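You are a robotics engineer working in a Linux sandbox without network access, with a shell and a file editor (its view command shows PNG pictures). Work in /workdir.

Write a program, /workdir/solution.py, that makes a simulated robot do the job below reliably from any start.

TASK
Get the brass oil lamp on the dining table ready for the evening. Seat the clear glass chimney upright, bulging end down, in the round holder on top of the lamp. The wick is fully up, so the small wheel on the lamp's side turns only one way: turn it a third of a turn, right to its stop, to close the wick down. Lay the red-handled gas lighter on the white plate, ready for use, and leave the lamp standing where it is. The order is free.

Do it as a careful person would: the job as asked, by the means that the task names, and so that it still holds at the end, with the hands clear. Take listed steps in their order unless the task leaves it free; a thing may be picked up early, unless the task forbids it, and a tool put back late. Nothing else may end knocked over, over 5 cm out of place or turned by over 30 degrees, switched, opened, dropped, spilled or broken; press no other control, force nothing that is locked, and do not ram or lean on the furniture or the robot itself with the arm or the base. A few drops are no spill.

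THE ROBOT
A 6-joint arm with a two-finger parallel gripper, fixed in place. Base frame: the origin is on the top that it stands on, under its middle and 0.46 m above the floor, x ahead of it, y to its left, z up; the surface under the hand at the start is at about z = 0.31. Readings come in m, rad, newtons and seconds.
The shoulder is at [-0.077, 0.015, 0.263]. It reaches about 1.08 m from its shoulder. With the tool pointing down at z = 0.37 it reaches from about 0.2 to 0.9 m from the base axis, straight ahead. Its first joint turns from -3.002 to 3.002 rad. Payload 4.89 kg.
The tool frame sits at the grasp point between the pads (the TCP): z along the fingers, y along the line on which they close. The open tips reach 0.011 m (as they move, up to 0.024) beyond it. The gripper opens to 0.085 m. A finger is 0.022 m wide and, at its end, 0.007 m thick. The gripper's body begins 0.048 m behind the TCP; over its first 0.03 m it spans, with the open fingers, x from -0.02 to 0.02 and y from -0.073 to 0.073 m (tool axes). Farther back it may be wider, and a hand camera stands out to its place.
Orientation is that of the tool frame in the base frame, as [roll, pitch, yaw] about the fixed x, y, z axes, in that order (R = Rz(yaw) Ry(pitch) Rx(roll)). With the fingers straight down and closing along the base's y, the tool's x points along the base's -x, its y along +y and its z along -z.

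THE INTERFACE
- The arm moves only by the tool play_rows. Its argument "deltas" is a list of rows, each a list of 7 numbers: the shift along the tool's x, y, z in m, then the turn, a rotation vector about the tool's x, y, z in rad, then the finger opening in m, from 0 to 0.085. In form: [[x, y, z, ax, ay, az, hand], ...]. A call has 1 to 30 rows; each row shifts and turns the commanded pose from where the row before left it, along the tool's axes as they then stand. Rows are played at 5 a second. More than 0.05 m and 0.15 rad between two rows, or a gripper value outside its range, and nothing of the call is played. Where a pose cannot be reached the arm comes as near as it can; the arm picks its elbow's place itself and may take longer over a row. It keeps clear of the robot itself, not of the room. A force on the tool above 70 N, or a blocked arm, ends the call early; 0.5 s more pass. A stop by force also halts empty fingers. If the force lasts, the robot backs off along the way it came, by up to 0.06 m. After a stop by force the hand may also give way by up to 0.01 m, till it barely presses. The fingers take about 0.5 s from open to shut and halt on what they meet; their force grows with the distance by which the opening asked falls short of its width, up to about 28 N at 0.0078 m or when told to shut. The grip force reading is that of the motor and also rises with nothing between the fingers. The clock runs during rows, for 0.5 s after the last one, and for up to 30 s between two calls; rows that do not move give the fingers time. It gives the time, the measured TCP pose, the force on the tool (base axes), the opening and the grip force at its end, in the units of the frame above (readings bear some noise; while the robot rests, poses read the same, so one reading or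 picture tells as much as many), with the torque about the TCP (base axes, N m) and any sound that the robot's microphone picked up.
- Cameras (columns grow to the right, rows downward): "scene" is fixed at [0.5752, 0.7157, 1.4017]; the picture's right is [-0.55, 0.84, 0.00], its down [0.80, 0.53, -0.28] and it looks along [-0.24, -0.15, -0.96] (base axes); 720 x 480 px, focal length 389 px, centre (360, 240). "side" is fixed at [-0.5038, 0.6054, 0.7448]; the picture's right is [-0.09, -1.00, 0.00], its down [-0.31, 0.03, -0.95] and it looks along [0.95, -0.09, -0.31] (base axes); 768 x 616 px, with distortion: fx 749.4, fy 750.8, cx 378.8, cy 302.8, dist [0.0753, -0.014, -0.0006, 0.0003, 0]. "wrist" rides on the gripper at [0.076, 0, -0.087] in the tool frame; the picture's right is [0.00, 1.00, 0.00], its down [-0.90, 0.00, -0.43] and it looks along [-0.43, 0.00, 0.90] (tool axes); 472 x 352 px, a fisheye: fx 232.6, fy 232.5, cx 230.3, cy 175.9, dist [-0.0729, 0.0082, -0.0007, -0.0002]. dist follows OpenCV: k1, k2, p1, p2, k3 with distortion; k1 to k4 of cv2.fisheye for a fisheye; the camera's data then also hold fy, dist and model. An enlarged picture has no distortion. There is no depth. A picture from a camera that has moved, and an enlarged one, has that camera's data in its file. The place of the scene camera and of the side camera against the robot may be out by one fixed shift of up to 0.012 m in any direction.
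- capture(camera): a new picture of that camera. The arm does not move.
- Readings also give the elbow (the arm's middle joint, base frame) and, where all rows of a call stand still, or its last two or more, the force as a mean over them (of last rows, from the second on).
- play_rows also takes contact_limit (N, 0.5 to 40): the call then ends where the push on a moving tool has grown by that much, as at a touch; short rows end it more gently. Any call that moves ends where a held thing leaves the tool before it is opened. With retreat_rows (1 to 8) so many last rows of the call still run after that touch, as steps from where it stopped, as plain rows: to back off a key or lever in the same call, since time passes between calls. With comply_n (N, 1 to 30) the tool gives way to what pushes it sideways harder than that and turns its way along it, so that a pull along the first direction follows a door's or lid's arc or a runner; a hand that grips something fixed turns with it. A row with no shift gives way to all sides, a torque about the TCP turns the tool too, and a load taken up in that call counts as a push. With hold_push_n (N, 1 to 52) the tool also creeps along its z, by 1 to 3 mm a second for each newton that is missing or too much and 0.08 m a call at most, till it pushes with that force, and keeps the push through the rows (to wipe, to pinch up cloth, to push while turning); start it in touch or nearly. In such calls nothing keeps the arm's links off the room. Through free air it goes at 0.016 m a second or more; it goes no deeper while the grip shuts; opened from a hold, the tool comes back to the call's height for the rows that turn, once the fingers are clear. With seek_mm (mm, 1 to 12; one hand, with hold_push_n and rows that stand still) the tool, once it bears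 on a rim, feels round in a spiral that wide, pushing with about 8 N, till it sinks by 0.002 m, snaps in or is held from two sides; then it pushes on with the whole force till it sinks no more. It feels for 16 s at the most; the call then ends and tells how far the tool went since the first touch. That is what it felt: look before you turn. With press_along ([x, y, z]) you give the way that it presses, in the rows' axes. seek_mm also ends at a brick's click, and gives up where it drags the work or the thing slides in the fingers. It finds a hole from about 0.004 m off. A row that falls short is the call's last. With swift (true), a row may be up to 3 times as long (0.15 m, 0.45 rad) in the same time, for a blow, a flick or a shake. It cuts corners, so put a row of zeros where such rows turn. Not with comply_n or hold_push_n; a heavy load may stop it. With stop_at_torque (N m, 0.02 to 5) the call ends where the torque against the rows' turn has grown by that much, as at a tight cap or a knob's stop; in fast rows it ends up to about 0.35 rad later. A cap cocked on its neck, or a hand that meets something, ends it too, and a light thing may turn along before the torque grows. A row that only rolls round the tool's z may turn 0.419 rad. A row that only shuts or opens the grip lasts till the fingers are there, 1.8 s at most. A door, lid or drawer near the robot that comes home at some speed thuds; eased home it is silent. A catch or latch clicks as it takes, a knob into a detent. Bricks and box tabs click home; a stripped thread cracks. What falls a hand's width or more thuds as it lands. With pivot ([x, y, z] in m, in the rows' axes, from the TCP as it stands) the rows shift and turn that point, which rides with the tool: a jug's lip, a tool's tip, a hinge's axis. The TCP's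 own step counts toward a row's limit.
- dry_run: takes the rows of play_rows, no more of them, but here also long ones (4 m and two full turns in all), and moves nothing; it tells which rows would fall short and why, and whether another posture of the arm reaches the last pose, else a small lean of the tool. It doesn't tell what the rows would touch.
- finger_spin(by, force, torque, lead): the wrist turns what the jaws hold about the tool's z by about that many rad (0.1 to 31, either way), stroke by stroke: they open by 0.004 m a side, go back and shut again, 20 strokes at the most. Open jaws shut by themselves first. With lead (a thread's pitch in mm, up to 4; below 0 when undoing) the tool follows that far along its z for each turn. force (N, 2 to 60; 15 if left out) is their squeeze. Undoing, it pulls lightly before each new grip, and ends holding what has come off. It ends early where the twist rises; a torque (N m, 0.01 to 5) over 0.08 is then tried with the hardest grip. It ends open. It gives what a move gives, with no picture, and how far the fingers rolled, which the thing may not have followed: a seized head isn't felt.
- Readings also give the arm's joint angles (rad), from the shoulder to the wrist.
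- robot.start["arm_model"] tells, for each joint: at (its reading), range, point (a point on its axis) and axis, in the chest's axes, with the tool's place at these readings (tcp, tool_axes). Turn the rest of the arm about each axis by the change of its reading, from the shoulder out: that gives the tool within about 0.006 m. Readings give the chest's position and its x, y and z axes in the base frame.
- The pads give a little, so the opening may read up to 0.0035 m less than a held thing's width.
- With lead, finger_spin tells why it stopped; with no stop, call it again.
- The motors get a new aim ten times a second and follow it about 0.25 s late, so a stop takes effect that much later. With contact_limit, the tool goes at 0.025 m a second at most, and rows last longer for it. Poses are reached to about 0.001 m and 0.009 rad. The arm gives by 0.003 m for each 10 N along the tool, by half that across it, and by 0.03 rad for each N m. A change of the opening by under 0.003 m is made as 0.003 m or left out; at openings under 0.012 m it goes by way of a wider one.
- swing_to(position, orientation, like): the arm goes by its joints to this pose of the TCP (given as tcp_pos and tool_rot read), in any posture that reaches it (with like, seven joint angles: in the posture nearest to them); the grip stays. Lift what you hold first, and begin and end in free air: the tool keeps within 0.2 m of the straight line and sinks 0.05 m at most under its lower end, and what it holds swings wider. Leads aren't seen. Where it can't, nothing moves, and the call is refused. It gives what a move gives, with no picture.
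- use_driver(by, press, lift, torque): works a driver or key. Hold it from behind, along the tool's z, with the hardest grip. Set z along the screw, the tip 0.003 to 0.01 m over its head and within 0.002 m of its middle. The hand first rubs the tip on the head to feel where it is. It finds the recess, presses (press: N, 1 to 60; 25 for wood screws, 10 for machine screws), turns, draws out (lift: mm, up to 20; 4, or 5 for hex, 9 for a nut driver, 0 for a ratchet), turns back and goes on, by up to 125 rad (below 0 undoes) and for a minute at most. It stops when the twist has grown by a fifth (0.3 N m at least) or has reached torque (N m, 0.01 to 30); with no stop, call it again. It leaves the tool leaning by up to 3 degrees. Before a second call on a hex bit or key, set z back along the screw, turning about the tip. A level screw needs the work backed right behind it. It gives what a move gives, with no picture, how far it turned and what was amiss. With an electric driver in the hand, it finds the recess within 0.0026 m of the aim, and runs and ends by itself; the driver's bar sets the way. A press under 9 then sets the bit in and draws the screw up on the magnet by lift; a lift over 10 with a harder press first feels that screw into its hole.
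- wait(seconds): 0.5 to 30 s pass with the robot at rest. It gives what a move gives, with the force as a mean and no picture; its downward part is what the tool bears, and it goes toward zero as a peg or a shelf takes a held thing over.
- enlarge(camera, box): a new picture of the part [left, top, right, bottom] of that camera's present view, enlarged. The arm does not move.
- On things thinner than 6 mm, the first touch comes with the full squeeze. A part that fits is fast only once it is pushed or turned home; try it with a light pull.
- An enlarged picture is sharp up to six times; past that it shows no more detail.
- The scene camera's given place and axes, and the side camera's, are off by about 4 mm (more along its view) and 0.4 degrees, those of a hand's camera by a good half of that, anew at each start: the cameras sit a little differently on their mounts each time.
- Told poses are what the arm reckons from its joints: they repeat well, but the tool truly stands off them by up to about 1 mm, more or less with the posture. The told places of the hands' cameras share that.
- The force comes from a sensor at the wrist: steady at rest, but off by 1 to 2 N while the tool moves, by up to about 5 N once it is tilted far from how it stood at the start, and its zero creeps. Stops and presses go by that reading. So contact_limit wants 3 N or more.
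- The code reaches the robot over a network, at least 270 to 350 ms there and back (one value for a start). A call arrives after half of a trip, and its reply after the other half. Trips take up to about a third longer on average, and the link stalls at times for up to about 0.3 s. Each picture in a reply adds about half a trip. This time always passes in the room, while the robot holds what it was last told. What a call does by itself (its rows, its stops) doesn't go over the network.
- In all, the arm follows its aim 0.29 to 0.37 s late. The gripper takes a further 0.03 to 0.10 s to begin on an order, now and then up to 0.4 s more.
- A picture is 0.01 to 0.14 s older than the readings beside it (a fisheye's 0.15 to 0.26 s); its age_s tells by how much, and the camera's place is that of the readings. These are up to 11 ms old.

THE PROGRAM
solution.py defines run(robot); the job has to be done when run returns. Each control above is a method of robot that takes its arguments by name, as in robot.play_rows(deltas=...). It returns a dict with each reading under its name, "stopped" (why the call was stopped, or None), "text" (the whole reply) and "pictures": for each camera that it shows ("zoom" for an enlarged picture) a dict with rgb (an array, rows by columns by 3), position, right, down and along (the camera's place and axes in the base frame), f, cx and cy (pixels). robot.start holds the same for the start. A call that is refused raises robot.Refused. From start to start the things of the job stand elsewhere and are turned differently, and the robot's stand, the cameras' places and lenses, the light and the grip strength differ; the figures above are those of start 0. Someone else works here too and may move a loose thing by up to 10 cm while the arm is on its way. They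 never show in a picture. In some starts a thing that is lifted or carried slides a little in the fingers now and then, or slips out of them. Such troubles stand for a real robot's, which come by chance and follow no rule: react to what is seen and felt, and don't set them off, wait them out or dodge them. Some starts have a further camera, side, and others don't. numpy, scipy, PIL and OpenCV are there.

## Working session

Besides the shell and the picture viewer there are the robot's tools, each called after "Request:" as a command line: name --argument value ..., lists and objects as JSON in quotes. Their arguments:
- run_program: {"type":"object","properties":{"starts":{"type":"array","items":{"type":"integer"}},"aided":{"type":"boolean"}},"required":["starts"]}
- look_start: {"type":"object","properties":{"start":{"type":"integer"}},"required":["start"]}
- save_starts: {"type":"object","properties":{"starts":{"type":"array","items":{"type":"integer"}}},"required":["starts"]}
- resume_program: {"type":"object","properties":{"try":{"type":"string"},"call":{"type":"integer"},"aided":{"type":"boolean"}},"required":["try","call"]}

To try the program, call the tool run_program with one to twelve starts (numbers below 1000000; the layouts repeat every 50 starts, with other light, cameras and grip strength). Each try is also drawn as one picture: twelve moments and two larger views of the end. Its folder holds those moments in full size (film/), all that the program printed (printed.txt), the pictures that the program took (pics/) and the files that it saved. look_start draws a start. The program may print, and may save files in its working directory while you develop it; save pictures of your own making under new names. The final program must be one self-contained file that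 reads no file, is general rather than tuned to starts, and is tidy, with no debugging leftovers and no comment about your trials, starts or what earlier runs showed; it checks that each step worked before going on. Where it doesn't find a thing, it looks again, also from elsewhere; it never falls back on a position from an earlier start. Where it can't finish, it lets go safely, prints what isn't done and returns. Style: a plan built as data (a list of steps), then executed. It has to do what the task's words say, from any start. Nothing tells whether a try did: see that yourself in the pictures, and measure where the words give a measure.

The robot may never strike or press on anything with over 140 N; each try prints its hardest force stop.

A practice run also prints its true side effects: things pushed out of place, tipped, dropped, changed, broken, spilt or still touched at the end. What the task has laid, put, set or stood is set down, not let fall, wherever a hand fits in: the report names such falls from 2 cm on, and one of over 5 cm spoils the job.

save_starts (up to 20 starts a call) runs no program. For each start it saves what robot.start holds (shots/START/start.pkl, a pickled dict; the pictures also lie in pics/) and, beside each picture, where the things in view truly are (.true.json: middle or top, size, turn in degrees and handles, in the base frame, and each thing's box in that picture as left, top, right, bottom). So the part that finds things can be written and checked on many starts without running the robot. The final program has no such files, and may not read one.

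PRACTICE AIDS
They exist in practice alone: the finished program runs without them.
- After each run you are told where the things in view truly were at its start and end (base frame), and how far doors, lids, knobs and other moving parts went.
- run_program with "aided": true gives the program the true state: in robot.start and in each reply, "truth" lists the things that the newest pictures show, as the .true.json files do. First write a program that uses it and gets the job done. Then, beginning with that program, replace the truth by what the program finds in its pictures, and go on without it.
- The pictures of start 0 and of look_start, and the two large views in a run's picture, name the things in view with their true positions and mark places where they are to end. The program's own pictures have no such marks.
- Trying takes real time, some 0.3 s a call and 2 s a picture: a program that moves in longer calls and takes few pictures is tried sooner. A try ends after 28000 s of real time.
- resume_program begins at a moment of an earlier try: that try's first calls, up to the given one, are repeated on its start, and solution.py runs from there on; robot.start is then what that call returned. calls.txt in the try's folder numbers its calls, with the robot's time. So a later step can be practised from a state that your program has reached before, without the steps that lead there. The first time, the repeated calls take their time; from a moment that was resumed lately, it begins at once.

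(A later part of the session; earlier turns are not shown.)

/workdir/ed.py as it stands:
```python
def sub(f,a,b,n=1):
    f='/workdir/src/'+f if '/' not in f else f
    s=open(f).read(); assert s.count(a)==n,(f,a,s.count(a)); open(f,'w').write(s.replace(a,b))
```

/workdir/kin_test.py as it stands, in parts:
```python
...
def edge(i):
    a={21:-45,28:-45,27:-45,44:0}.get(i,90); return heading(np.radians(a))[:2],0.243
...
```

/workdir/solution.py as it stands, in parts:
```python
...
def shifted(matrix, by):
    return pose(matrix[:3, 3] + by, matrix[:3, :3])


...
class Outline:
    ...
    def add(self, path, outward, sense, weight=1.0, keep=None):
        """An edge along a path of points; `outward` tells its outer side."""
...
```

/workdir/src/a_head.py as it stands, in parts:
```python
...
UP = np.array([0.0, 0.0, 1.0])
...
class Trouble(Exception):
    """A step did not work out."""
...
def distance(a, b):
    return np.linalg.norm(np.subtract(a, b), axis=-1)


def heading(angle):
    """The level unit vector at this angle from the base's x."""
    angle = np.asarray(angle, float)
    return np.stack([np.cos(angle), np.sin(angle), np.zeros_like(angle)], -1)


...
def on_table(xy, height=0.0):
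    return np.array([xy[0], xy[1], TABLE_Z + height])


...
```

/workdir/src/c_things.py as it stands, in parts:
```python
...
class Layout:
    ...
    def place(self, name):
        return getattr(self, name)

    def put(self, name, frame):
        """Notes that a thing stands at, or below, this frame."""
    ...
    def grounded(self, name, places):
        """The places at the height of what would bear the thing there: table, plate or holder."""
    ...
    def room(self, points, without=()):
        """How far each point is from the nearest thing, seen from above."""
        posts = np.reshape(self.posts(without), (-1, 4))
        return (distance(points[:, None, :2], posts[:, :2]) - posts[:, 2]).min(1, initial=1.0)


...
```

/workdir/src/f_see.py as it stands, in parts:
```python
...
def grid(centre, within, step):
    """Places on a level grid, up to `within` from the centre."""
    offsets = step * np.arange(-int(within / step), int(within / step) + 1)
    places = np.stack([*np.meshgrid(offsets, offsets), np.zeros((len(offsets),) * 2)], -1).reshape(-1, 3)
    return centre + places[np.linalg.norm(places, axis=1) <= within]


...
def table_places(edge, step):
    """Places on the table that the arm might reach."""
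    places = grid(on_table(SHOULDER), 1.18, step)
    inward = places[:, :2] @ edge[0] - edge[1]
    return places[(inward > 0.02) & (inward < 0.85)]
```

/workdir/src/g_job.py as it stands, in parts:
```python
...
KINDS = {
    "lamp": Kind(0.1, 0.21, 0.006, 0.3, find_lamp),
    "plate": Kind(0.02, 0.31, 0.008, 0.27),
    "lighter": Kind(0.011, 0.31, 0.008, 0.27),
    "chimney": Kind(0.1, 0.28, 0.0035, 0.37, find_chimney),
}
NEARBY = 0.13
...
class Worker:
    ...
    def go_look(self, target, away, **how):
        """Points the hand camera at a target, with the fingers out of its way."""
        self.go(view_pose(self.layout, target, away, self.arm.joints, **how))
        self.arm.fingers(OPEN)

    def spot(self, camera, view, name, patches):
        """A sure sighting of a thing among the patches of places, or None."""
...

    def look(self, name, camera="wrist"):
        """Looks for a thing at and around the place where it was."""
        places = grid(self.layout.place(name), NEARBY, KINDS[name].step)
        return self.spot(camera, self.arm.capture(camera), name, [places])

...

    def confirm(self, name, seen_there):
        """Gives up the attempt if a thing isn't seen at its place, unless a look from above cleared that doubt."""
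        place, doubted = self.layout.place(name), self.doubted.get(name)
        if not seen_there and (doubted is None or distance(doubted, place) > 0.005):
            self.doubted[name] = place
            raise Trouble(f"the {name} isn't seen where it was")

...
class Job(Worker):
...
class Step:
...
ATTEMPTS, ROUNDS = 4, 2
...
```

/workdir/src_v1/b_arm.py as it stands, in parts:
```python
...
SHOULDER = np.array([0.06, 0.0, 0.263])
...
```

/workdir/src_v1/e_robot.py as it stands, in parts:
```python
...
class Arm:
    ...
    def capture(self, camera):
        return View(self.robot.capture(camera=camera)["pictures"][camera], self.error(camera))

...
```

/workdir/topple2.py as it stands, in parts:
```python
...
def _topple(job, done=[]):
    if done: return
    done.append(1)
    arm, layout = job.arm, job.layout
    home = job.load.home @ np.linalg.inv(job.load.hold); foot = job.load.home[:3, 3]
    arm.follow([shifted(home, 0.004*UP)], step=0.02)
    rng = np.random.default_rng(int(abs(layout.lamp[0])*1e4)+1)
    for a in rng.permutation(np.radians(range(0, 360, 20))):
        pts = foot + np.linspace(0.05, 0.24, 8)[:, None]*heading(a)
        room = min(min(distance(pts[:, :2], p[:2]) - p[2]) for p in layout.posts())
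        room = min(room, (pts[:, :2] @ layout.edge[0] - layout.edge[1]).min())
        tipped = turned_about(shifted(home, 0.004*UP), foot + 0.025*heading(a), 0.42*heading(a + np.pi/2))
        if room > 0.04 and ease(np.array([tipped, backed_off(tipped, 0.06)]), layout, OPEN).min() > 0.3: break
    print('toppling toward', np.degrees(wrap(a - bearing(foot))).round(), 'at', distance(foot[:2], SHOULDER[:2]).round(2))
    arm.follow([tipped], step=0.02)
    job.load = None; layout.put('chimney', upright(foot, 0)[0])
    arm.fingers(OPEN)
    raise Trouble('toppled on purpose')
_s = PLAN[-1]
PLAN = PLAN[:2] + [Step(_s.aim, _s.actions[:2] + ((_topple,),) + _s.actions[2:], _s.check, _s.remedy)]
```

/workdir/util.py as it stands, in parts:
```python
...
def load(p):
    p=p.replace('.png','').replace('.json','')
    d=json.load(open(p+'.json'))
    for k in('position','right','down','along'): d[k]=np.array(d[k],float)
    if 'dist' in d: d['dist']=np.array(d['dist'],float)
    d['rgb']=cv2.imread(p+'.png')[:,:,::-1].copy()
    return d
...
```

```bash
cd /workdir && python - <<'EOF'
from ed import sub
G='g_job.py'
s=open('src/'+G).read(); a=s.index('    def look(self, name'); b=s.index('    def confirm(')
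s=s[:a]+'''    def look(self, name, camera="wrist", around=None):
        """Looks for a thing at and near the place where it was, or near the given one."""
        places = grid(self.layout.place(name) if around is None else around, NEARBY, KINDS[name].step)
        return self.spot(camera, self.arm.capture(camera), name, [places])

    def look_all_over(self, name, view):
        return self.spot("scene", view, name, [table_places(self.layout.edge, KINDS[name].step)])

    def look_down(self, name, place, unlike=()):
        """Looks for a thing from above a place, and notes where it is if it shows."""
        self.go_look(place + KINDS[name].middle * UP, KINDS[name].away, unlike=unlike)
        sighting = self.look(name, around=place)
        if sighting:
            self.layout.put(name, sighting.frame)
        return sighting

    def far_looks(self, name):
        """What the cameras show of a thing all over the table, with the arm at one lookout after another."""
        normal = self.layout.edge[0]
        lookouts = on_table(SHOULDER) + 0.78 * heading(np.arctan2(normal[1], normal[0]) + [-0.85, -0.3, 0.3, 0.85])
        yield self.look_all_over(name, self.arm.capture("scene"))
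        for below in lookouts[np.argsort(self.layout.room(lookouts))]:
            self.go_look(below, 0.42)
            patches = [grid(centre, 0.11, KINDS[name].step) for centre in grid(below, 0.35, 0.15)]
            yield from (self.look_all_over(name, self.arm.capture("scene")),
                        self.spot("wrist", self.arm.capture("wrist"), name, patches))

    def search(self, name):
        """Looks for a thing all over the table till a look from above bears a sighting out."""
        for guess in filter(None, self.far_looks(name)):
            with suppress(Trouble):
                sighting = self.look_down(name, self.layout.grounded(name, guess.place))
                if sighting:
                    return sighting
        raise Trouble(f"the {name} is nowhere to be seen")

    def locate(self, name, unlike=()):
        """Measures with the hand camera, from straight above, where a thing is now."""
        for _ in range(3):
            expected = self.layout.place(name)
            sighting = self.look_down(name, expected, unlike)
            if not sighting:
                unlike = [*unlike, self.arm.tool]
                self.search(name)
            elif distance(sighting.place, expected) < 0.04:
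                return sighting
        raise Trouble(f"the {name} can't be made out from above")

'''+s[b:]
open('src/'+G,'w').write(s)
EOF
sed -n '/^class Job/,$p' src/g_job.py
```

```text
class Job(Worker):

    def __init__(self, robot):
        super().__init__(robot)
        self.lamp_in_scene = None
        self.closing = 1
        self.wound = 0.0

    def survey(self):
        """Finds the table's edge and the things in the scene picture, and searches for those it doesn't show."""
        view = self.arm.capture("scene")
        self.layout.edge = find_table_edge(view)
        sightings = {name: self.look_all_over(name, view) for name in KINDS}
        for name, sighting in sightings.items():
            if sighting:
                self.layout.put(name, sighting.frame)
        self.lamp_in_scene = sightings["lamp"] and sightings["lamp"].place
        for name, sighting in sightings.items():
            if not sighting:
                self.search(name)

    def calibrate(self):
        """Learns how the cameras sit from two looks at the lamp, with the hand turned differently."""
        arm, layout = self.arm, self.layout
        tools, rows, values = [], [0.1 * np.eye(5)[2:]], [np.zeros(3)]
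        for _ in range(2):
            values.append(self.locate("lamp", unlike=tools).place - TABLE_Z * UP)
            rows.append(np.hstack([np.eye(3)[:, :2], -arm.tool[:3, :3]]))
            tools.append(arm.tool)
        solved, residual = np.linalg.lstsq(np.vstack(rows), np.concatenate(values), rcond=None)[:2]
        if np.sqrt(residual.sum()) > 0.004:
            raise Trouble("two looks at the lamp disagree")
        arm.wrist_error = arm.wrist_error + solved[2:]
        layout.lamp = on_table(solved[:2])
        if self.lamp_in_scene is not None and distance(layout.lamp[:2], self.lamp_in_scene[:2]) < 0.03:
            arm.scene_error = layout.lamp - self.lamp_in_scene
            for name in ("plate", "lighter", "chimney"):
                setattr(layout, name, layout.grounded(name, layout.place(name) + arm.scene_error))

    def see_standing(self):
        """Notes where the chimney, the tallest thing in the arm's way, stands now, if a camera shows it clearly."""
        for camera in ("scene", "wrist"):
            sighting = self.look("chimney", camera)
            if sighting and sighting.score > 0.45:
                self.layout.put("chimney", sighting.frame)
                return True
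        return False

    def wheel_torque(self):
        """The mean torque on the hand about the wheel's axis, in the closing sense."""
        arm, readings = self.arm, []
        for _ in range(4):
            arm.rest(0.5)
            readings.append(arm.torque + np.cross(arm.tool[:3, 3] - self.layout.wheel(), arm.force))
        return self.closing * np.mean(readings, 0) @ heading(self.layout.wheel_yaw)

    def wind_wheel(self):
        """Turns the wheel stroke by stroke, a little more than its travel, and feels that it is at its stop."""
        arm = self.arm
        slant, side, middle, longest = plan_wheel(self.layout, arm.joints)

        def arc(first, last):
            return [wheel_grip(self.layout, slant, side, middle + roll) for roll in np.linspace(first, last, 7)]

        def stroke(at, length, feel):
            """Turns the wheel by `length`; gives the hand's roll after it, and whether the wheel held back."""
            end = self.closing * length / 2
            arm.follow(arc(at, -end))
            self.grip(2 * WHEEL_RADIUS, "wheel")
            arm.follow(arc(-end, end), twist=0.06)
            gripped = feel and self.wheel_torque()
            arm.fingers(WHEEL_OPENING)
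            return end, feel and self.wheel_torque() - gripped > STOP_TORQUE

        arm.fingers(WHEEL_OPENING)
        self.go(backed_off(arc(0, 0)[0], 0.05), without=["wheel"])
        self.reach(arc(0, 0)[:1], "wheel")
        roll, held_back = 0.0, False
        if not self.wound:
            roll, held_back = stroke(roll, PROBE, True)
            if held_back:
                roll, held_back = stroke(roll, PROBE, True)
            if held_back:
                self.closing = -self.closing
                raise Trouble("the wheel doesn't turn this way")
            self.wound = PROBE
        while not held_back:
            left = max(WHEEL_TRAVEL + PAST_STOP - self.wound, PROBE)
            strokes = np.ceil(left / longest)
            roll, held_back = stroke(roll, left / strokes, strokes == 1)
            self.wound += left / strokes
            if not held_back and self.wound > 1.4 * WHEEL_TRAVEL:
                raise Trouble("the wheel's stop isn't felt")
        arm.follow(arc(roll, 0))
        self.release()

    def take_lighter(self):
        arm, layout = self.arm, self.layout
        pitch, side, roll = plan_lighter(layout, arm.joints)
        frame = lighter_frame(layout.lighter, layout.lighter_yaw)
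        grip = frame @ handle_grip(pitch, side, roll)
        arm.fingers(LIGHTER_OPENING)
        self.go(backed_off(grip, 0.07))
        sighting = self.look("lighter")
        off = sighting and np.linalg.inv(frame) @ sighting.frame
        self.confirm("lighter", sighting and abs(off[0, 3]) < 0.022 and abs(off[1, 3]) < 0.006 and off[0, 0] > 0.994)
        self.reach([grip], "lighter", short=0.012)
        self.take("lighter", frame, HANDLE_THICK)
        self.load.hold = np.linalg.inv(handle_grip(pitch, side))
        arm.follow([shifted(grip, 0.04 * UP)], step=0.015)

    def lay_lighter(self):
        arm, layout = self.arm, self.layout
        grip = np.linalg.inv(self.load.hold)
        for _ in range(3):
            runs = plate_runs(layout, grip, WAND_YAWS)
            over, down = runs[best_of(plate_ease(layout, grip, runs), 0.1 * effort(runs[:, 0], arm.joints), "the plate")]
            self.go(over)
            if still_at(arm.capture("wrist"), plate_outline, layout.plate, 0.09):
                break
            sighting = self.look("plate") or self.look("plate", "scene")
            self.confirm("plate", sighting)
            if not sighting or distance(sighting.place, layout.plate) < 0.01:
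                break
            layout.put("plate", sighting.frame)
        else:
            raise Trouble("the plate doesn't stay in its place")
        height = self.lower(down, 0.035, 0.02)
        if height is not None and height > 0.008:
            arm.feel([down], step=0.002, contact_limit=6)
        if height is None or arm.tool[2, 3] - down[2, 3] > 0.015:
            arm.follow([over])
            raise Trouble("the lighter doesn't come to rest on the plate")
        self.release()

    def check_lighter(self):
        self.locate("plate")
        sighting = self.look("lighter") or self.locate("lighter")
        self.layout.put("lighter", sighting.frame)
        if distance(carried(sighting.frame, [LIGHTER_MIDDLE, 0, 0])[:2], self.layout.plate[:2]) > 0.03:
            raise Trouble("the lighter doesn't lie in the middle of the plate")

    def see_fallen(self):
        """Notes how the chimney lies, if it is seen fallen over and a look from close by bears that out."""
        def seen(camera, around, within):
            return find_lying_chimney(self.arm.capture(camera), grid(on_table(around), within, 0.005), 0.005)

        for camera, within in (("wrist", 0.17), ("scene", 0.35)):
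            sighting = seen(camera, self.layout.chimney, within)
            if sighting.score > 0.33:
                middle = carried(sighting.frame, CHIMNEY_TALL / 2 * UP)
                self.go_look(middle, 0.26)
                sighting = seen("wrist", middle, 0.09)
                if sighting.score > 0.4:
                    self.layout.put("chimney", sighting.frame)
                    return True
        return False

    def right_chimney(self):
        """Looks whether the chimney has fallen over and, if so, stands it up again."""
        arm, layout = self.arm, self.layout
        for _ in range(4):
            self.go_look(layout.chimney + 0.05 * UP, 0.35)
            if self.see_standing() or not self.see_fallen():
                return
            (before, grip, lifted), width, down = plan_righting(layout, arm.joints)
            arm.fingers(width + FINGER_ROOM)
            self.go(before)
            self.reach([grip], "chimney", short=0.006)
            self.take("chimney", layout.fallen, width)
            arm.follow([lifted], step=0.015)
            self.go(shifted(down, OVER_SEAT * UP))
            if self.lower(down, OVER_SEAT, 0.015) is None:
                raise Trouble("the chimney doesn't come to rest on the table")
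            self.release()
        raise Trouble("the chimney can't be stood up")

    def take_chimney(self):
        arm, layout = self.arm, self.layout
        arm.fingers(OPEN)
        for _ in range(4):
            expected = layout.chimney
            lean, yaw = plan_chimney(layout)
            self.go(before_neck(neck_grip(expected, yaw, lean)))
            sighting = self.look("chimney")
            layout.put("chimney", (sighting or self.search("chimney")).frame)
            if sighting and distance(layout.chimney, expected) < 0.012:
                break
        else:
            raise Trouble("the chimney can't be made out from close by")
        foot = layout.chimney
        grip = neck_grip(foot, yaw, lean)
        self.reach([backed_off(grip, 0.045), grip], "chimney")
        self.take("chimney", upright(foot, yaw)[0], 2 * NECK_RADIUS)
        arm.follow(neck_lift(grip, foot), step=0.02)
        self.measure_hold()
        if np.linalg.inv(self.load.hold)[2, 3] > NECK_GRIP + 0.022:
            raise Trouble("the chimney has slid too far down in the fingers")

    def measure_hold(self):
        """Sees how the chimney sits in the fingers now."""
        frame = self.arm.tool @ self.load.hold
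        points = np.vstack([ball_points(CHIMNEY_TALL * UP, 0.027), ball_points(0.04 * UP, 0.055)])
        sighting = find_held_chimney(self.arm.enlarge("wrist", carried(frame, points)), frame)
        if sighting.score < 0.35:
            raise Trouble("the chimney can't be made out in the hand")
        self.load.hold = np.linalg.inv(self.arm.tool) @ sighting.frame

    def seat_chimney(self):
        arm, layout = self.arm, self.layout
        for _ in range(6):
            self.go(shifted(plan_seat(layout, self.load.hold, arm.joints), OVER_SEAT * UP))
            self.measure_hold()
            down = plan_seat(layout, self.load.hold, arm.joints)
            over = shifted(down, OVER_SEAT * UP)
            if distance(arm.tool[:3, 3], over[:3, 3]) > 0.005:
                continue
            through_glass = arm.enlarge("wrist", ball_points(layout.seat(), 0.06))
            self.confirm("lamp", still_at(through_glass, lamp_round, layout.lamp, 0.15))
            arm.follow([over])
            height = self.lower(down, 0.035, 0.007)
            if height is not None and height < 0.005:
                self.release()
                return
            arm.follow([shifted(arm.tool, (over[2, 3] - arm.tool[2, 3]) * UP)], step=0.012)
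        raise Trouble("the chimney doesn't go down into the holder")

    def check_chimney(self):
        seat = self.layout.seat()
        self.go_look(seat + 0.09 * UP, 0.27, wanted=unit(0.55 * heading(bearing(seat)) - UP))
        view = self.arm.enlarge("wrist", ball_points(seat + 0.095 * UP, 0.1))
        frame = facing(view, seat)[0]
        sighting = settle(view, chimney_outline, frame, [SHIFT_X, SHIFT_Y, SHIFT_Z, TIP_X, TIP_Y], 0.003)
        if sighting.score < 0.3 or distance(sighting.place, seat) > 0.007 or sighting.frame[2, 2] < np.cos(0.07):
            raise Trouble("the chimney doesn't stand upright in the holder")

    def park(self):
        self.go(resting_pose(self.arm.joints))


# ---------------------------------------------------------------- the plan

@dataclass(frozen=True)
class Step:
    aim: str
    actions: tuple          # (method of Job, its arguments ...), in order; each checks its own work
    check: object = None    # method of Job that looks at the result, after the step and again at the end
    remedy: object = None   # method of Job that goes first in every attempt after the first
    basic: bool = False     # no later step can do without it

    def attempt_actions(self, again):
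        first = [(self.remedy,)] if again and self.remedy else []
        return [*first, *self.actions, *([(self.check,)] if self.check else [])]


PLAN = [
    Step("find the things on the table", ((Job.survey,),), basic=True),
    Step("measure the lamp and the cameras", ((Job.calibrate,),), basic=True),
    Step("turn the wick wheel to its stop", ((Job.locate, "lamp"), (Job.see_standing,), (Job.wind_wheel,))),
    Step("lay the lighter on the plate",
         ((Job.locate, "plate"), (Job.locate, "lighter"), (Job.see_standing,), (Job.take_lighter,), (Job.lay_lighter,)), Job.check_lighter),
    Step("seat the chimney in the holder",
         ((Job.locate, "lamp"), (Job.take_chimney,), (Job.seat_chimney,)), Job.check_chimney, Job.right_chimney),
]
ATTEMPTS, ROUNDS = 4, 2


def attempt(job, aim, actions):
    """Runs the actions and tells whether they worked; after a trouble the hand is left empty and free."""
    troubles = (Trouble, job.arm.robot.Refused)
    try:
        for action, *arguments in actions:
            action(job, *arguments)
        return True
    except troubles as trouble:
        print(f"Trouble in '{aim}': {trouble}")
    with suppress(*troubles):
        job.let_go()
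    return False


def execute(job, plan):
    """Works through the plan, then once more through what failed or no longer holds; gives the steps not done."""
    done = []
    for later in range(ROUNDS):
        for step in plan:
            if step in done:
                continue
            if any(attempt(job, step.aim, step.attempt_actions(later or again)) for again in range(ATTEMPTS)):
                done.append(step)
            elif step.basic:
                return [step for step in plan if step not in done]
        done = [step for step in reversed(done) if not step.check or attempt(job, step.aim, [(step.check,)])]
        if len(done) == len(plan):
            break
    return [step for step in plan if step not in done]


def run(robot):
    job = Job(robot)
    undone = execute(job, PLAN)
    if job.layout.edge is not None:
        attempt(job, "take the hand clear", [(Job.park,)])
    for step in undone:
        print(f"Not done: {step.aim}")
    if not undone:
        print("The lamp is ready.")
```

```bash
cd /workdir && python - <<'EOF'
from ed import sub
G='g_job.py'
s=open('src/'+G).read(); a=s.index('PLAN = ['); b=s.index('ATTEMPTS, ROUNDS')
s=s[:a]+'''PLAN = [
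    Step("find the things on the table", [(Job.survey,)], basic=True),
    Step("measure the lamp and the cameras", [(Job.calibrate,)], basic=True),
    Step("turn the wick wheel to its stop",
         [(Job.locate, "lamp"), (Job.see_chimney_stand,), (Job.wind_wheel,)]),
    Step("lay the lighter on the plate",
         [(Job.locate, "plate"), (Job.locate, "lighter"), (Job.see_chimney_stand,),
          (Job.take_lighter,), (Job.lay_lighter,)],
         check=Job.check_lighter),
    Step("seat the chimney in the holder",
         [(Job.locate, "lamp"), (Job.take_chimney,), (Job.seat_chimney,)],
         check=Job.check_chimney, remedy=Job.right_chimney),
]
'''+s[b:]
s=s.replace('see_standing','see_chimney_stand').replace('see_fallen','see_chimney_lie').replace('    actions: tuple          #','    actions: list           #')
open('src/'+G,'w').write(s)
t=open('topple2.py').read()
t=t[:t.index('_s = PLAN[-1]')]+'''def _fail(job, what, done=set()):
    if what not in done:
        done.add(what); raise Trouble('check failed on purpose')
_l, _s = PLAN[-2:]
PLAN = PLAN[:2] + [Step(_l.aim, _l.actions + [(_fail, 1)], _l.check),
                   Step(_s.aim, _s.actions[:2] + [(_topple,)] + _s.actions[2:] + [(_fail, 2)], _s.check, _s.remedy)]
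'''
t=t.replace("home = job.load.home @ np.linalg.inv(job.load.hold); foot = job.load.home[:3, 3]","foot = layout.known[-1]; home = shifted(arm.tool, foot - (arm.tool @ job.load.hold)[:3, 3])")
open('topple3.py','w').write(t)
EOF
cat src/[a-g]_*.py topple3.py dbg.py > solution.py; python -c "import ast;ast.parse(open('solution.py').read())"; python plan_test.py
```

```text
1 [(0.57, 'chimney', 'the chimney', '')]
11 [(0.44, 'chimney', 'the chimney', '')]
29 [(0.56, 'lighter', 'the lighter', '')]
1.0725126552581787
```

Request:
run_program --starts '[25,26,28,31,34]' --aided true

```text
start 25: the program ran to its end; ended at 356 s after 164 calls; force stops 0; side effects: none; picture: runs/015_start25/film.png
truly, at the start (base frame, m): lamp chimney middle [0.725, 0.698, 0.4], turned 79.0 degrees; oil lamp gallery top [0.306, 0.513, 0.404], turned -92.0 degrees; wick wheel middle [0.304, 0.451, 0.408], turned to 120.0 degrees (shut 0.0, open 120.0); gas lighter middle [0.355, 0.792, 0.324], turned -175.0 degrees; side plate middle [0.087, 0.497, 0.322], turned -151.0 degrees; oil lamp middle [0.306, 0.513, 0.363], turned -92.0 degrees
truly, at the end (base frame, m): lamp chimney middle [0.306, 0.512, 0.495], turned -109.0 degrees; oil lamp gallery top [0.306, 0.513, 0.404], turned -92.0 degrees; wick wheel middle [0.304, 0.451, 0.408], turned to 120.0 degrees (shut 0.0, open 120.0); gas lighter middle [0.066, 0.485, 0.342], turned -150.0 degrees; side plate middle [0.087, 0.497, 0.322], turned -151.0 degrees; lighter trigger middle [0.1, 0.505, 0.363], slid to -0.0 (shut 0.0, open 0.006); oil lamp middle [0.306, 0.513, 0.363], turned -92.0 degrees
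truly, parts that move: wick wheel turns from 0 (shut) to 120 (open) degrees: 120 at the start, 120 to 120 on the way, 120 at the end; lighter trigger slides from 0 (shut) to 6 (open) mm: -0 at the start, -0 to -0 on the way, -0 at the end
Trouble in 'lay the lighter on the plate': the arm was stopped: stopped in row 5: the held thing left the tool; the commanded pose is now the measured one
Trouble in 'lay the lighter on the plate': check failed on purpose
toppling toward 114.0 at 0.96
Trouble in 'seat the chimney in the holder': toppled on purpose
Trouble in 'seat the chimney in the holder': check failed on purpose
The lamp is ready.

start 26: the program ran to its end; ended at 323 s after 148 calls; force stops 0; side effects: none; picture: runs/015_start26/film.png
truly, at the start (base frame, m): lamp chimney middle [0.779, 0.546, 0.4], turned 118.0 degrees; oil lamp gallery top [0.413, 0.496, 0.404], turned -81.0 degrees; wick wheel middle [0.422, 0.434, 0.408], turned to 120.0 degrees (shut 0.0, open 120.0); gas lighter middle [0.48, 0.692, 0.324], turned -155.0 degrees; side plate middle [0.127, 0.561, 0.322], turned 107.0 degrees; oil lamp middle [0.413, 0.496, 0.363], turned -81.0 degrees
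truly, at the end (base frame, m): lamp chimney middle [0.414, 0.496, 0.495], turned 71.0 degrees; oil lamp gallery top [0.413, 0.496, 0.404], turned -81.0 degrees; wick wheel middle [0.422, 0.434, 0.408], turned to 120.0 degrees (shut 0.0, open 120.0); gas lighter middle [0.11, 0.547, 0.342], turned -140.0 degrees; side plate middle [0.127, 0.561, 0.322], turned 107.0 degrees; lighter trigger middle [0.14, 0.572, 0.363], slid to -0.0 (shut 0.0, open 0.006)
truly, parts that move: wick wheel turns from 0 (shut) to 120 (open) degrees: 120 at the start, 120 to 120 on the way, 120 at the end; lighter trigger slides from 0 (shut) to 6 (open) mm: -0 at the start, -0 to -0 on the way, -0 at the end
Trouble in 'lay the lighter on the plate': check failed on purpose
toppling toward 123.0 at 0.9
Trouble in 'seat the chimney in the holder': toppled on purpose
Trouble in 'seat the chimney in the holder': check failed on purpose
The lamp is ready.

start 28: the program ran to its end; ended at 637 s after 291 calls; force stops 0; side effects: none; picture: runs/015_start28/film.png
truly, at the start (base frame, m): lamp chimney middle [0.153, -0.783, 0.4], turned 120.0 degrees; oil lamp gallery top [0.293, -0.329, 0.404], turned 144.0 degrees; wick wheel middle [0.243, -0.292, 0.408], turned to 120.0 degrees (shut 0.0, open 120.0); gas lighter middle [0.562, -0.598, 0.324], turned -135.0 degrees; side plate middle [0.442, -0.185, 0.322], turned 156.0 degrees; oil lamp middle [0.293, -0.329, 0.363], turned 144.0 degrees
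truly, at the end (base frame, m): lamp chimney middle [0.293, -0.33, 0.495], turned 81.0 degrees; oil lamp gallery top [0.293, -0.329, 0.404], turned 144.0 degrees; wick wheel middle [0.243, -0.292, 0.408], turned to 120.0 degrees (shut 0.0, open 120.0); gas lighter middle [0.42, -0.192, 0.342], turned -160.0 degrees; side plate middle [0.442, -0.185, 0.322], turned 156.0 degrees; lighter trigger middle [0.458, -0.178, 0.363], slid to -0.0 (shut 0.0, open 0.006); oil lamp middle [0.293, -0.329, 0.363], turned 144.0 degrees
truly, parts that move: wick wheel turns from 0 (shut) to 120 (open) degrees: 120 at the start, 120 to 120 on the way, 120 at the end; lighter trigger slides from 0 (shut) to 6 (open) mm: -0 at the start, -0 to -0 on the way, -0 at the end
Trouble in 'lay the lighter on the plate': check failed on purpose
toppling toward -157.0 at 0.79
Trouble in 'seat the chimney in the holder': toppled on purpose
Trouble in 'seat the chimney in the holder': the arm fell short of its aim
Trouble in 'seat the chimney in the holder': check failed on purpose
Trouble in 'seat the chimney in the holder': the lamp can't be made out from above
The lamp is ready.

start 31: the program ran to its end; ended at 450 s after 201 calls; force stops 0; side effects: none; picture: runs/015_start31/film.png
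truly, at the start (base frame, m): lamp chimney middle [0.666, 0.722, 0.4], turned -134.0 degrees; oil lamp gallery top [0.298, 0.679, 0.404], turned -86.0 degrees; wick wheel middle [0.303, 0.617, 0.408], turned to 120.0 degrees (shut 0.0, open 120.0); gas lighter middle [0.258, 0.768, 0.324], turned 0.0 degrees; side plate middle [0.046, 0.468, 0.322], turned 17.0 degrees; oil lamp middle [0.298, 0.679, 0.363], turned -86.0 degrees
truly, at the end (base frame, m): lamp chimney middle [0.299, 0.679, 0.495], turned -118.0 degrees; oil lamp gallery top [0.298, 0.679, 0.404], turned -86.0 degrees; wick wheel middle [0.303, 0.617, 0.408], turned to 120.0 degrees (shut 0.0, open 120.0); gas lighter middle [0.068, 0.468, 0.342], turned 0.0 degrees; side plate middle [0.046, 0.468, 0.322], turned 17.0 degrees; lighter trigger middle [0.028, 0.468, 0.363], slid to -0.0 (shut 0.0, open 0.006); oil lamp middle [0.298, 0.679, 0.363], turned -86.0 degrees
truly, parts that move: wick wheel turns from 0 (shut) to 120 (open) degrees: 120 at the start, 120 to 120 on the way, 120 at the end; lighter trigger slides from 0 (shut) to 6 (open) mm: -0 at the start, -0 to -0 on the way, -0 at the end
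Trouble in 'lay the lighter on the plate': check failed on purpose
toppling toward 70.0 at 0.94
Trouble in 'seat the chimney in the holder': toppled on purpose
Trouble in 'seat the chimney in the holder': check failed on purpose
The lamp is ready.

start 34: the program ran to its end; ended at 496 s after 218 calls; force stops 0; side effects: none; picture: runs/015_start34/film.png
truly, at the start (base frame, m): lamp chimney middle [0.626, 0.418, 0.4], turned -112.0 degrees; oil lamp gallery top [0.486, 0.435, 0.404], turned -125.0 degrees; wick wheel middle [0.451, 0.384, 0.408], turned to 120.0 degrees (shut 0.0, open 120.0); gas lighter middle [0.425, 0.82, 0.324], turned 0.0 degrees; side plate middle [0.238, 0.584, 0.322], turned 170.0 degrees; oil lamp middle [0.486, 0.435, 0.363], turned -125.0 degrees
truly, at the end (base frame, m): lamp chimney middle [0.486, 0.436, 0.495], turned -138.0 degrees; oil lamp gallery top [0.486, 0.435, 0.404], turned -125.0 degrees; wick wheel middle [0.451, 0.384, 0.408], turned to 120.0 degrees (shut 0.0, open 120.0); gas lighter middle [0.253, 0.566, 0.342], turned -50.0 degrees; side plate middle [0.238, 0.584, 0.322], turned 170.0 degrees; lighter trigger middle [0.228, 0.597, 0.363], slid to -0.0 (shut 0.0, open 0.006)
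truly, parts that move: wick wheel turns from 0 (shut) to 120 (open) degrees: 120 at the start, 120 to 120 on the way, 120 at the end; lighter trigger slides from 0 (shut) to 6 (open) mm: -0 at the start, -0 to -0 on the way, -0 at the end
Trouble in 'lay the lighter on the plate': check failed on purpose
toppling toward 44.0 at 0.7
Trouble in 'seat the chimney in the holder': toppled on purpose
Trouble in 'seat the chimney in the holder': check failed on purpose
The lamp is ready.
```

```bash
cd /workdir && sed -n '/toppled on/,$p' runs/015_start28/log.txt | grep -v "stopped stopped" | cut -c1-150 | head -90; for s in 31 34; do echo == $s;  sed -n '/toppled on/,$p' runs/015_start$s/log.txt | grep -E "spot|lying|plan_r|PRINT" | cut -c1-120; done
```

```text
 136.5 #69 PRINT Trouble in 'seat the chimney in the holder': toppled on purpose
 140.7 #71 TRUTH lamp chimney [0.13, -0.733, 0.399] 123.0 32 -> [0.11, -0.654, 0.338] -9.0 96 tcp [0.146, -0.6755, 0.4839] w 0.0851
 140.7 #71 == seat the chimney in the holder 7
 143.3 #73 spot scene chimney NONE
 143.3 #74 spot wrist chimney NONE
 143.3 #75 lying 0.32 err [4.2 0.4]
 143.3 #76 lying 0.57 err [5.4 0.3]
 159.0 #78 lying 0.47 err [0.  0.2]
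 159.0 #78 plan_righting width 0.0396 fingers [-4.  -5.5 -7.3] down [ 127.4 -652.   458.1]
 175.0 #82 grip chimney 0.0409
 182.2 #84 TRUTH lamp chimney [0.109, -0.634, 0.373] -9.0 96 -> [0.111, -0.659, 0.473] 147.0 0 tcp [0.1263, -0.6527, 0.532] w 0.0409
 182.2 #84 PRINT Trouble in 'seat the chimney in the holder': the arm fell short of its aim
 194.5 #88 TRUTH lamp chimney [0.111, -0.659, 0.472] 147.0 0 -> [0.143, -0.801, 0.338] -160.0 96 tcp [0.1263, -0.6527, 0.5309] w 0.0543
 196.1 #89 == seat the chimney in the holder 7
 200.7 #95 spot scene chimney NONE
 200.7 #96 spot wrist chimney NONE
 200.7 #97 lying 0.60 err [ 0.8 -2.1]
 212.2 #99 lying 0.53 err [-0.  -2.5]
 212.2 #99 plan_righting width 0.07 fingers [-0.1 -6.3 -7.8] down [  35.9 -659.5  349.7]
 234.6 #104 grip chimney 0.0683
 236.5 #105 TRUTH lamp chimney [0.143, -0.801, 0.338] -159.0 96 -> [0.141, -0.782, 0.373] -159.0 96 tcp [0.1364, -0.7307, 0.3847] w 0.0683
 244.3 #106 TRUTH lamp chimney [0.141, -0.782, 0.373] -159.0 96 -> [0.104, -0.679, 0.439] 49.0 155 tcp [0.1207, -0.689, 0.4881] w 0.0683
 250.1 #107 TRUTH lamp chimney [0.104, -0.679, 0.439] 49.0 155 -> [-0.015, -0.658, 0.394] 105.0 96 tcp [0.036, -0.659, 0.4054] w 0.0683
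 257.1 #108 TRUTH lamp chimney [-0.015, -0.658, 0.394] 105.0 96 -> [-0.015, -0.659, 0.338] 105.0 96 tcp [0.0358, -0.6591, 0.3499] w 0.0683
 258.4 #109 touch chimney 0.2 [-1.  -1.5  3.2]
 269.0 #115 spot scene chimney NONE
 269.0 #116 spot wrist chimney NONE
 269.0 #117 lying 0.58 err [-0.8 -0.7]
 280.1 #119 lying 0.54 err [-0.6 -0.7]
 280.1 #119 plan_righting width 0.07 fingers [-4.8 -0.8 -8.7] down [ 224.3 -648.2  350.5]
 293.8 #123 grip chimney 0.0672
 295.8 #124 TRUTH lamp chimney [-0.017, -0.659, 0.338] 102.0 96 -> [-0.016, -0.638, 0.372] 102.0 96 tcp [0.0375, -0.6385, 0.3847] w 0.0672
 299.6 #125 TRUTH lamp chimney [-0.016, -0.638, 0.372] 102.0 96 -> [0.178, -0.621, 0.394] 71.0 96 tcp [0.2246, -0.6478, 0.406] w 0.0672
 306.9 #126 TRUTH lamp chimney [0.178, -0.621, 0.394] 71.0 96 -> [0.178, -0.621, 0.338] 72.0 96 tcp [0.2249, -0.6481, 0.3509] w 0.0672
 306.9 #126 touch chimney 0.4 [-1.4 -0.2  2.6]
 318.4 #133 spot scene chimney NONE
 318.4 #134 spot wrist chimney NONE
 318.4 #135 lying 0.52 err [-0.4 -0. ]
 329.9 #137 lying 0.51 err [-1.2  0.1]
 329.9 #137 plan_righting width 0.0396 fingers [ 0.6 -2.8 -9.6] down [ 146.7 -650.1  450.7]
 344.1 #141 grip chimney 0.04
 352.1 #143 TRUTH lamp chimney [0.175, -0.603, 0.373] 72.0 96 -> [0.141, -0.654, 0.455] 53.0 1 tcp [0.1467, -0.649, 0.5059] w 0.04
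 361.9 #145 touch chimney 15.9 [ 0.  -5.1  2.5]
 363.6 #146 TRUTH lamp chimney [0.141, -0.654, 0.415] 53.0 0 -> [0.141, -0.655, 0.4] 55.0 0 tcp [0.146, -0.6488, 0.4664] w 0.0549
 370.8 #151 spot scene chimney 0.63 [ 146.5 -655.9  310. ] err [ 5.5 -0.9]
 375.1 #154 spot wrist lamp 0.58 [ 293.7 -328.9  309.9] err [0.7 0.1]
 381.2 #158 spot wrist chimney 0.51 [ 141.6 -655.   310. ] err [0.6 0. ]
 389.7 #160 grip chimney 0.0384
 392.7 #162 held 0.57 foot [-0.3  0.5  0.4] tilt [-0.6  0.4]
 398.9 #165 held 0.55 foot [-0.1  0.1 -0.2] tilt [-0.  -0.2]
 398.9 #166 still lamp_round True 0.25 [-0.  -0.2  0. ]
 407.9 #168 touch chimney 0.8 [ 0.5 -4.6  3.8]
 411.3 #170 PRINT Trouble in 'seat the chimney in the holder': check failed on purpose
 414.3 #172 == seat the chimney in the holder 7
 417.3 #177 spot scene chimney NONE
 417.3 #179 spot wrist chimney 0.69 [ 293.2 -328.2  404. ] err [0.2 0.8]
 423.7 #182 spot wrist lamp NONE
 423.7 #184 spot scene lamp 0.34 [ 293.6 -328.6  307.6] err [0.6 0.4]
 423.7 #186 spot wrist lamp NONE
 434.3 #190 spot scene lamp 0.37 [ 293.3 -329.3  310.5] err [ 0.3 -0.3]
 434.3 #191 spot wrist lamp NONE
 445.2 #194 spot wrist lamp NONE
 451.4 #197 spot scene lamp 0.37 [ 293.3 -329.3  310.5] err [ 0.3 -0.3]
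 451.4 #198 spot wrist lamp NONE
 460.8 #202 spot wrist lamp NONE
 470.0 #206 spot scene lamp 0.37 [ 293.2 -329.3  310.3] err [ 0.2 -0.3]
 470.0 #207 spot wrist lamp NONE
 483.8 #212 spot wrist lamp 0.30 [ 293.6 -329.2  309.4] err [ 0.6 -0.2]
 489.9 #214 spot wrist lamp NONE
 489.9 #215 spot scene lamp NONE
 496.4 #218 spot scene lamp 0.34 [ 293.5 -328.7  308.2] err [0.5 0.3]
 496.4 #219 spot wrist lamp NONE
 507.5 #223 spot wrist lamp 0.30 [ 293.9 -329.1  309.7] err [ 0.9 -0.1]
 514.5 #226 spot wrist lamp NONE
 514.5 #228 spot scene lamp 0.35 [ 293.4 -329.   309.3] err [0.4 0. ]
 514.5 #230 spot wrist lamp NONE
 524.2 #233 spot scene lamp 0.36 [ 293.4 -329.   309.3] err [ 0.4 -0. ]
 524.2 #234 spot wrist lamp NONE
 535.3 #237 spot wrist lamp 0.31 [ 293.7 -329.3  309.6] err [ 0.7 -0.3]
 535.3 #237 PRINT Trouble in 'seat the chimney in the holder': the lamp can't be made out from above
 541.4 #239 == lay the lighter on the plate 1
 545.4 #242 spot wrist plate 0.42 [ 440.9 -184.4  310. ] err [-1.1  0.6]
 545.4 #243 spot wrist lighter 0.43 [ 484.1 -168.7  322. ] err [-1.7 -0.7]
 545.4 #243 == seat the chimney in the holder 7
 550.3 #247 spot scene chimney 0.39 [ 293.5 -328.7  404. ] err [0.5 0.3]
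 550.3 #249 spot wrist chimney 0.69 [ 293.2 -328.2  404. ] err [0.2 0.8]
 557.5 #253 spot wrist lamp NONE
 557.5 #255 spot scene lamp 0.35 [ 293.5 -328.8  308.6] err [0.5 0.2]
 557.5 #257 spot wrist lamp NONE
 568.3 #260 spot scene lamp 0.36 [ 293.4 -329.   309.3] err [0.4 0. ]
== 31
 147.8 #70 PRINT Trouble in 'seat the chimney in the holder': toppled on purpose
 154.2 #77 spot scene chimney NONE
 154.2 #78 spot wrist chimney NONE
 154.2 #79 lying 0.56 err [-0.8  0.6]
 165.5 #81 lying 0.47 err [-0.4 -0.3]
 165.5 #81 plan_righting width 0.07 fingers [ 2.   6.1 -7.7] down [575.7 429.9 349.6]
 219.1 #97 spot scene chimney NONE
 219.1 #98 spot wrist chimney NONE
 219.1 #99 lying 0.55 err [-0.8  1.9]
 230.9 #102 lying 0.55 err [-1.2  1.6]
 230.9 #102 plan_righting width 0.0396 fingers [ 6.2  2.2 -7.5] down [527.7 459.6 454.6]
 272.8 #116 spot scene chimney 0.44 [526.3 467.4 310. ] err [0.3 1.4]
 272.8 #118 spot wrist chimney 0.69 [525.8 466.6 310. ] err [-0.2  0.6]
 279.7 #122 spot wrist lamp 0.59 [297.8 679.4 310. ] err [-0.2  0.4]
 285.6 #126 spot wrist chimney 0.59 [525.8 465.9 310. ] err [-0.2 -0.1]
 318.2 #140 PRINT Trouble in 'seat the chimney in the holder': check failed on purpose
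 325.2 #145 spot scene chimney 0.46 [296.  679.7 404. ] err [-1.   0.7]
 331.2 #148 spot wrist lamp NONE
 331.2 #150 spot scene lamp NONE
 337.5 #153 spot scene lamp NONE
 337.5 #155 spot wrist lamp 0.34 [297.7 679.7 309.9] err [-0.3  0.7]
 346.8 #157 spot wrist lamp NONE
 356.0 #161 spot scene lamp 0.41 [297.7 679.2 309.1] err [-0.3  0.2]
 356.0 #162 spot wrist lamp NONE
 366.5 #164 spot wrist lamp NONE
 372.8 #168 spot scene lamp 0.41 [297.6 679.3 309.2] err [-0.4  0.3]
 372.8 #170 spot wrist lamp 0.43 [300.2 678.6 311.1] err [ 2.2 -0.4]
 382.9 #173 spot wrist lamp 0.43 [298.1 679.5 310.6] err [0.1 0.5]
 396.2 #178 spot wrist lamp 0.43 [297.8 679.2 310.6] err [-0.2  0.2]
 410.1 #182 spot wrist chimney 0.62 [296.9 679.  404. ] err [-0.1  0. ]
 445.8 #199 spot wrist plate 0.45 [ 45.  466.8 310. ] err [-1.  -1.2]
 445.8 #200 spot wrist lighter 0.41 [ -1.6 468.4 322. ] err [0.4 0.4]
 449.7 #201 PRINT The lamp is ready.
== 34
 158.5 #71 PRINT Trouble in 'seat the chimney in the holder': toppled on purpose
 166.6 #79 spot scene chimney NONE
 166.6 #81 spot wrist chimney NONE
 166.6 #82 lying 0.58 err [-1.1  1.8]
 178.5 #84 lying 0.54 err [-0.7  1.8]
 178.5 #84 plan_righting width 0.0396 fingers [ 5.  -3.3 -8. ] down [458.2 613.4 454.6]
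 229.4 #100 spot scene chimney 0.54 [469.2 626.3 310. ] err [ 0.2 -0.7]
 241.0 #104 spot wrist lamp 0.59 [486.3 435.2 310. ] err [0.3 0.2]
 253.3 #108 spot wrist chimney 0.62 [469.5 626.4 310. ] err [ 0.5 -0.6]
 281.9 #119 PRINT Trouble in 'seat the chimney in the holder': check failed on purpose
 288.9 #124 spot scene chimney 0.53 [487.3 435.2 404. ] err [ 0.3 -0.8]
 292.8 #126 spot wrist lamp NONE
 292.8 #128 spot scene lamp NONE
 300.8 #132 spot scene lamp 0.38 [485.8 434.5 306.7] err [-0.2 -0.5]
 300.8 #133 spot wrist lamp NONE
 309.6 #135 spot wrist lamp NONE
 313.2 #137 spot scene lamp NONE
 313.2 #141 spot wrist lamp NONE
 326.7 #145 spot scene lamp 0.39 [485.9 434.6 307.5] err [-0.1 -0.4]
 326.7 #146 spot wrist lamp NONE
 338.9 #149 spot wrist lamp NONE
 350.1 #154 spot scene lamp 0.39 [485.9 434.6 307.5] err [-0.1 -0.4]
 350.1 #155 spot wrist lamp NONE
 365.7 #160 spot wrist lamp 0.45 [486.2 434.6 310.4] err [ 0.2 -0.4]
 373.2 #162 spot wrist lamp NONE
 373.2 #163 spot scene lamp NONE
 382.3 #167 spot scene lamp 0.39 [485.9 434.6 307.5] err [-0.1 -0.4]
 382.3 #169 spot wrist lamp 0.44 [485.8 437.4 310.3] err [-0.2  2.4]
 392.2 #172 spot wrist lamp NONE
 395.1 #175 spot wrist lamp NONE
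 402.0 #178 spot scene lamp NONE
 402.0 #181 spot wrist lamp NONE
 420.2 #186 spot scene lamp 0.39 [485.9 434.6 307.5] err [-0.1 -0.4]
 420.2 #187 spot wrist lamp NONE
 432.4 #191 spot wrist lamp 0.35 [486.1 435.2 309.5] err [0.1 0.2]
 432.4 #193 spot wrist lamp 0.35 [486.2 435.2 309.3] err [0.2 0.2]
 447.6 #198 spot wrist chimney 0.60 [486.6 434.9 404. ] err [-0.4 -1.1]
 491.9 #216 spot wrist plate 0.44 [238.2 584.1 310. ] err [0.2 0.1]
 491.9 #217 spot wrist lighter 0.43 [208.7 619.9 322. ] err [0.7 0.2]
 496.1 #218 PRINT The lamp is ready.
```

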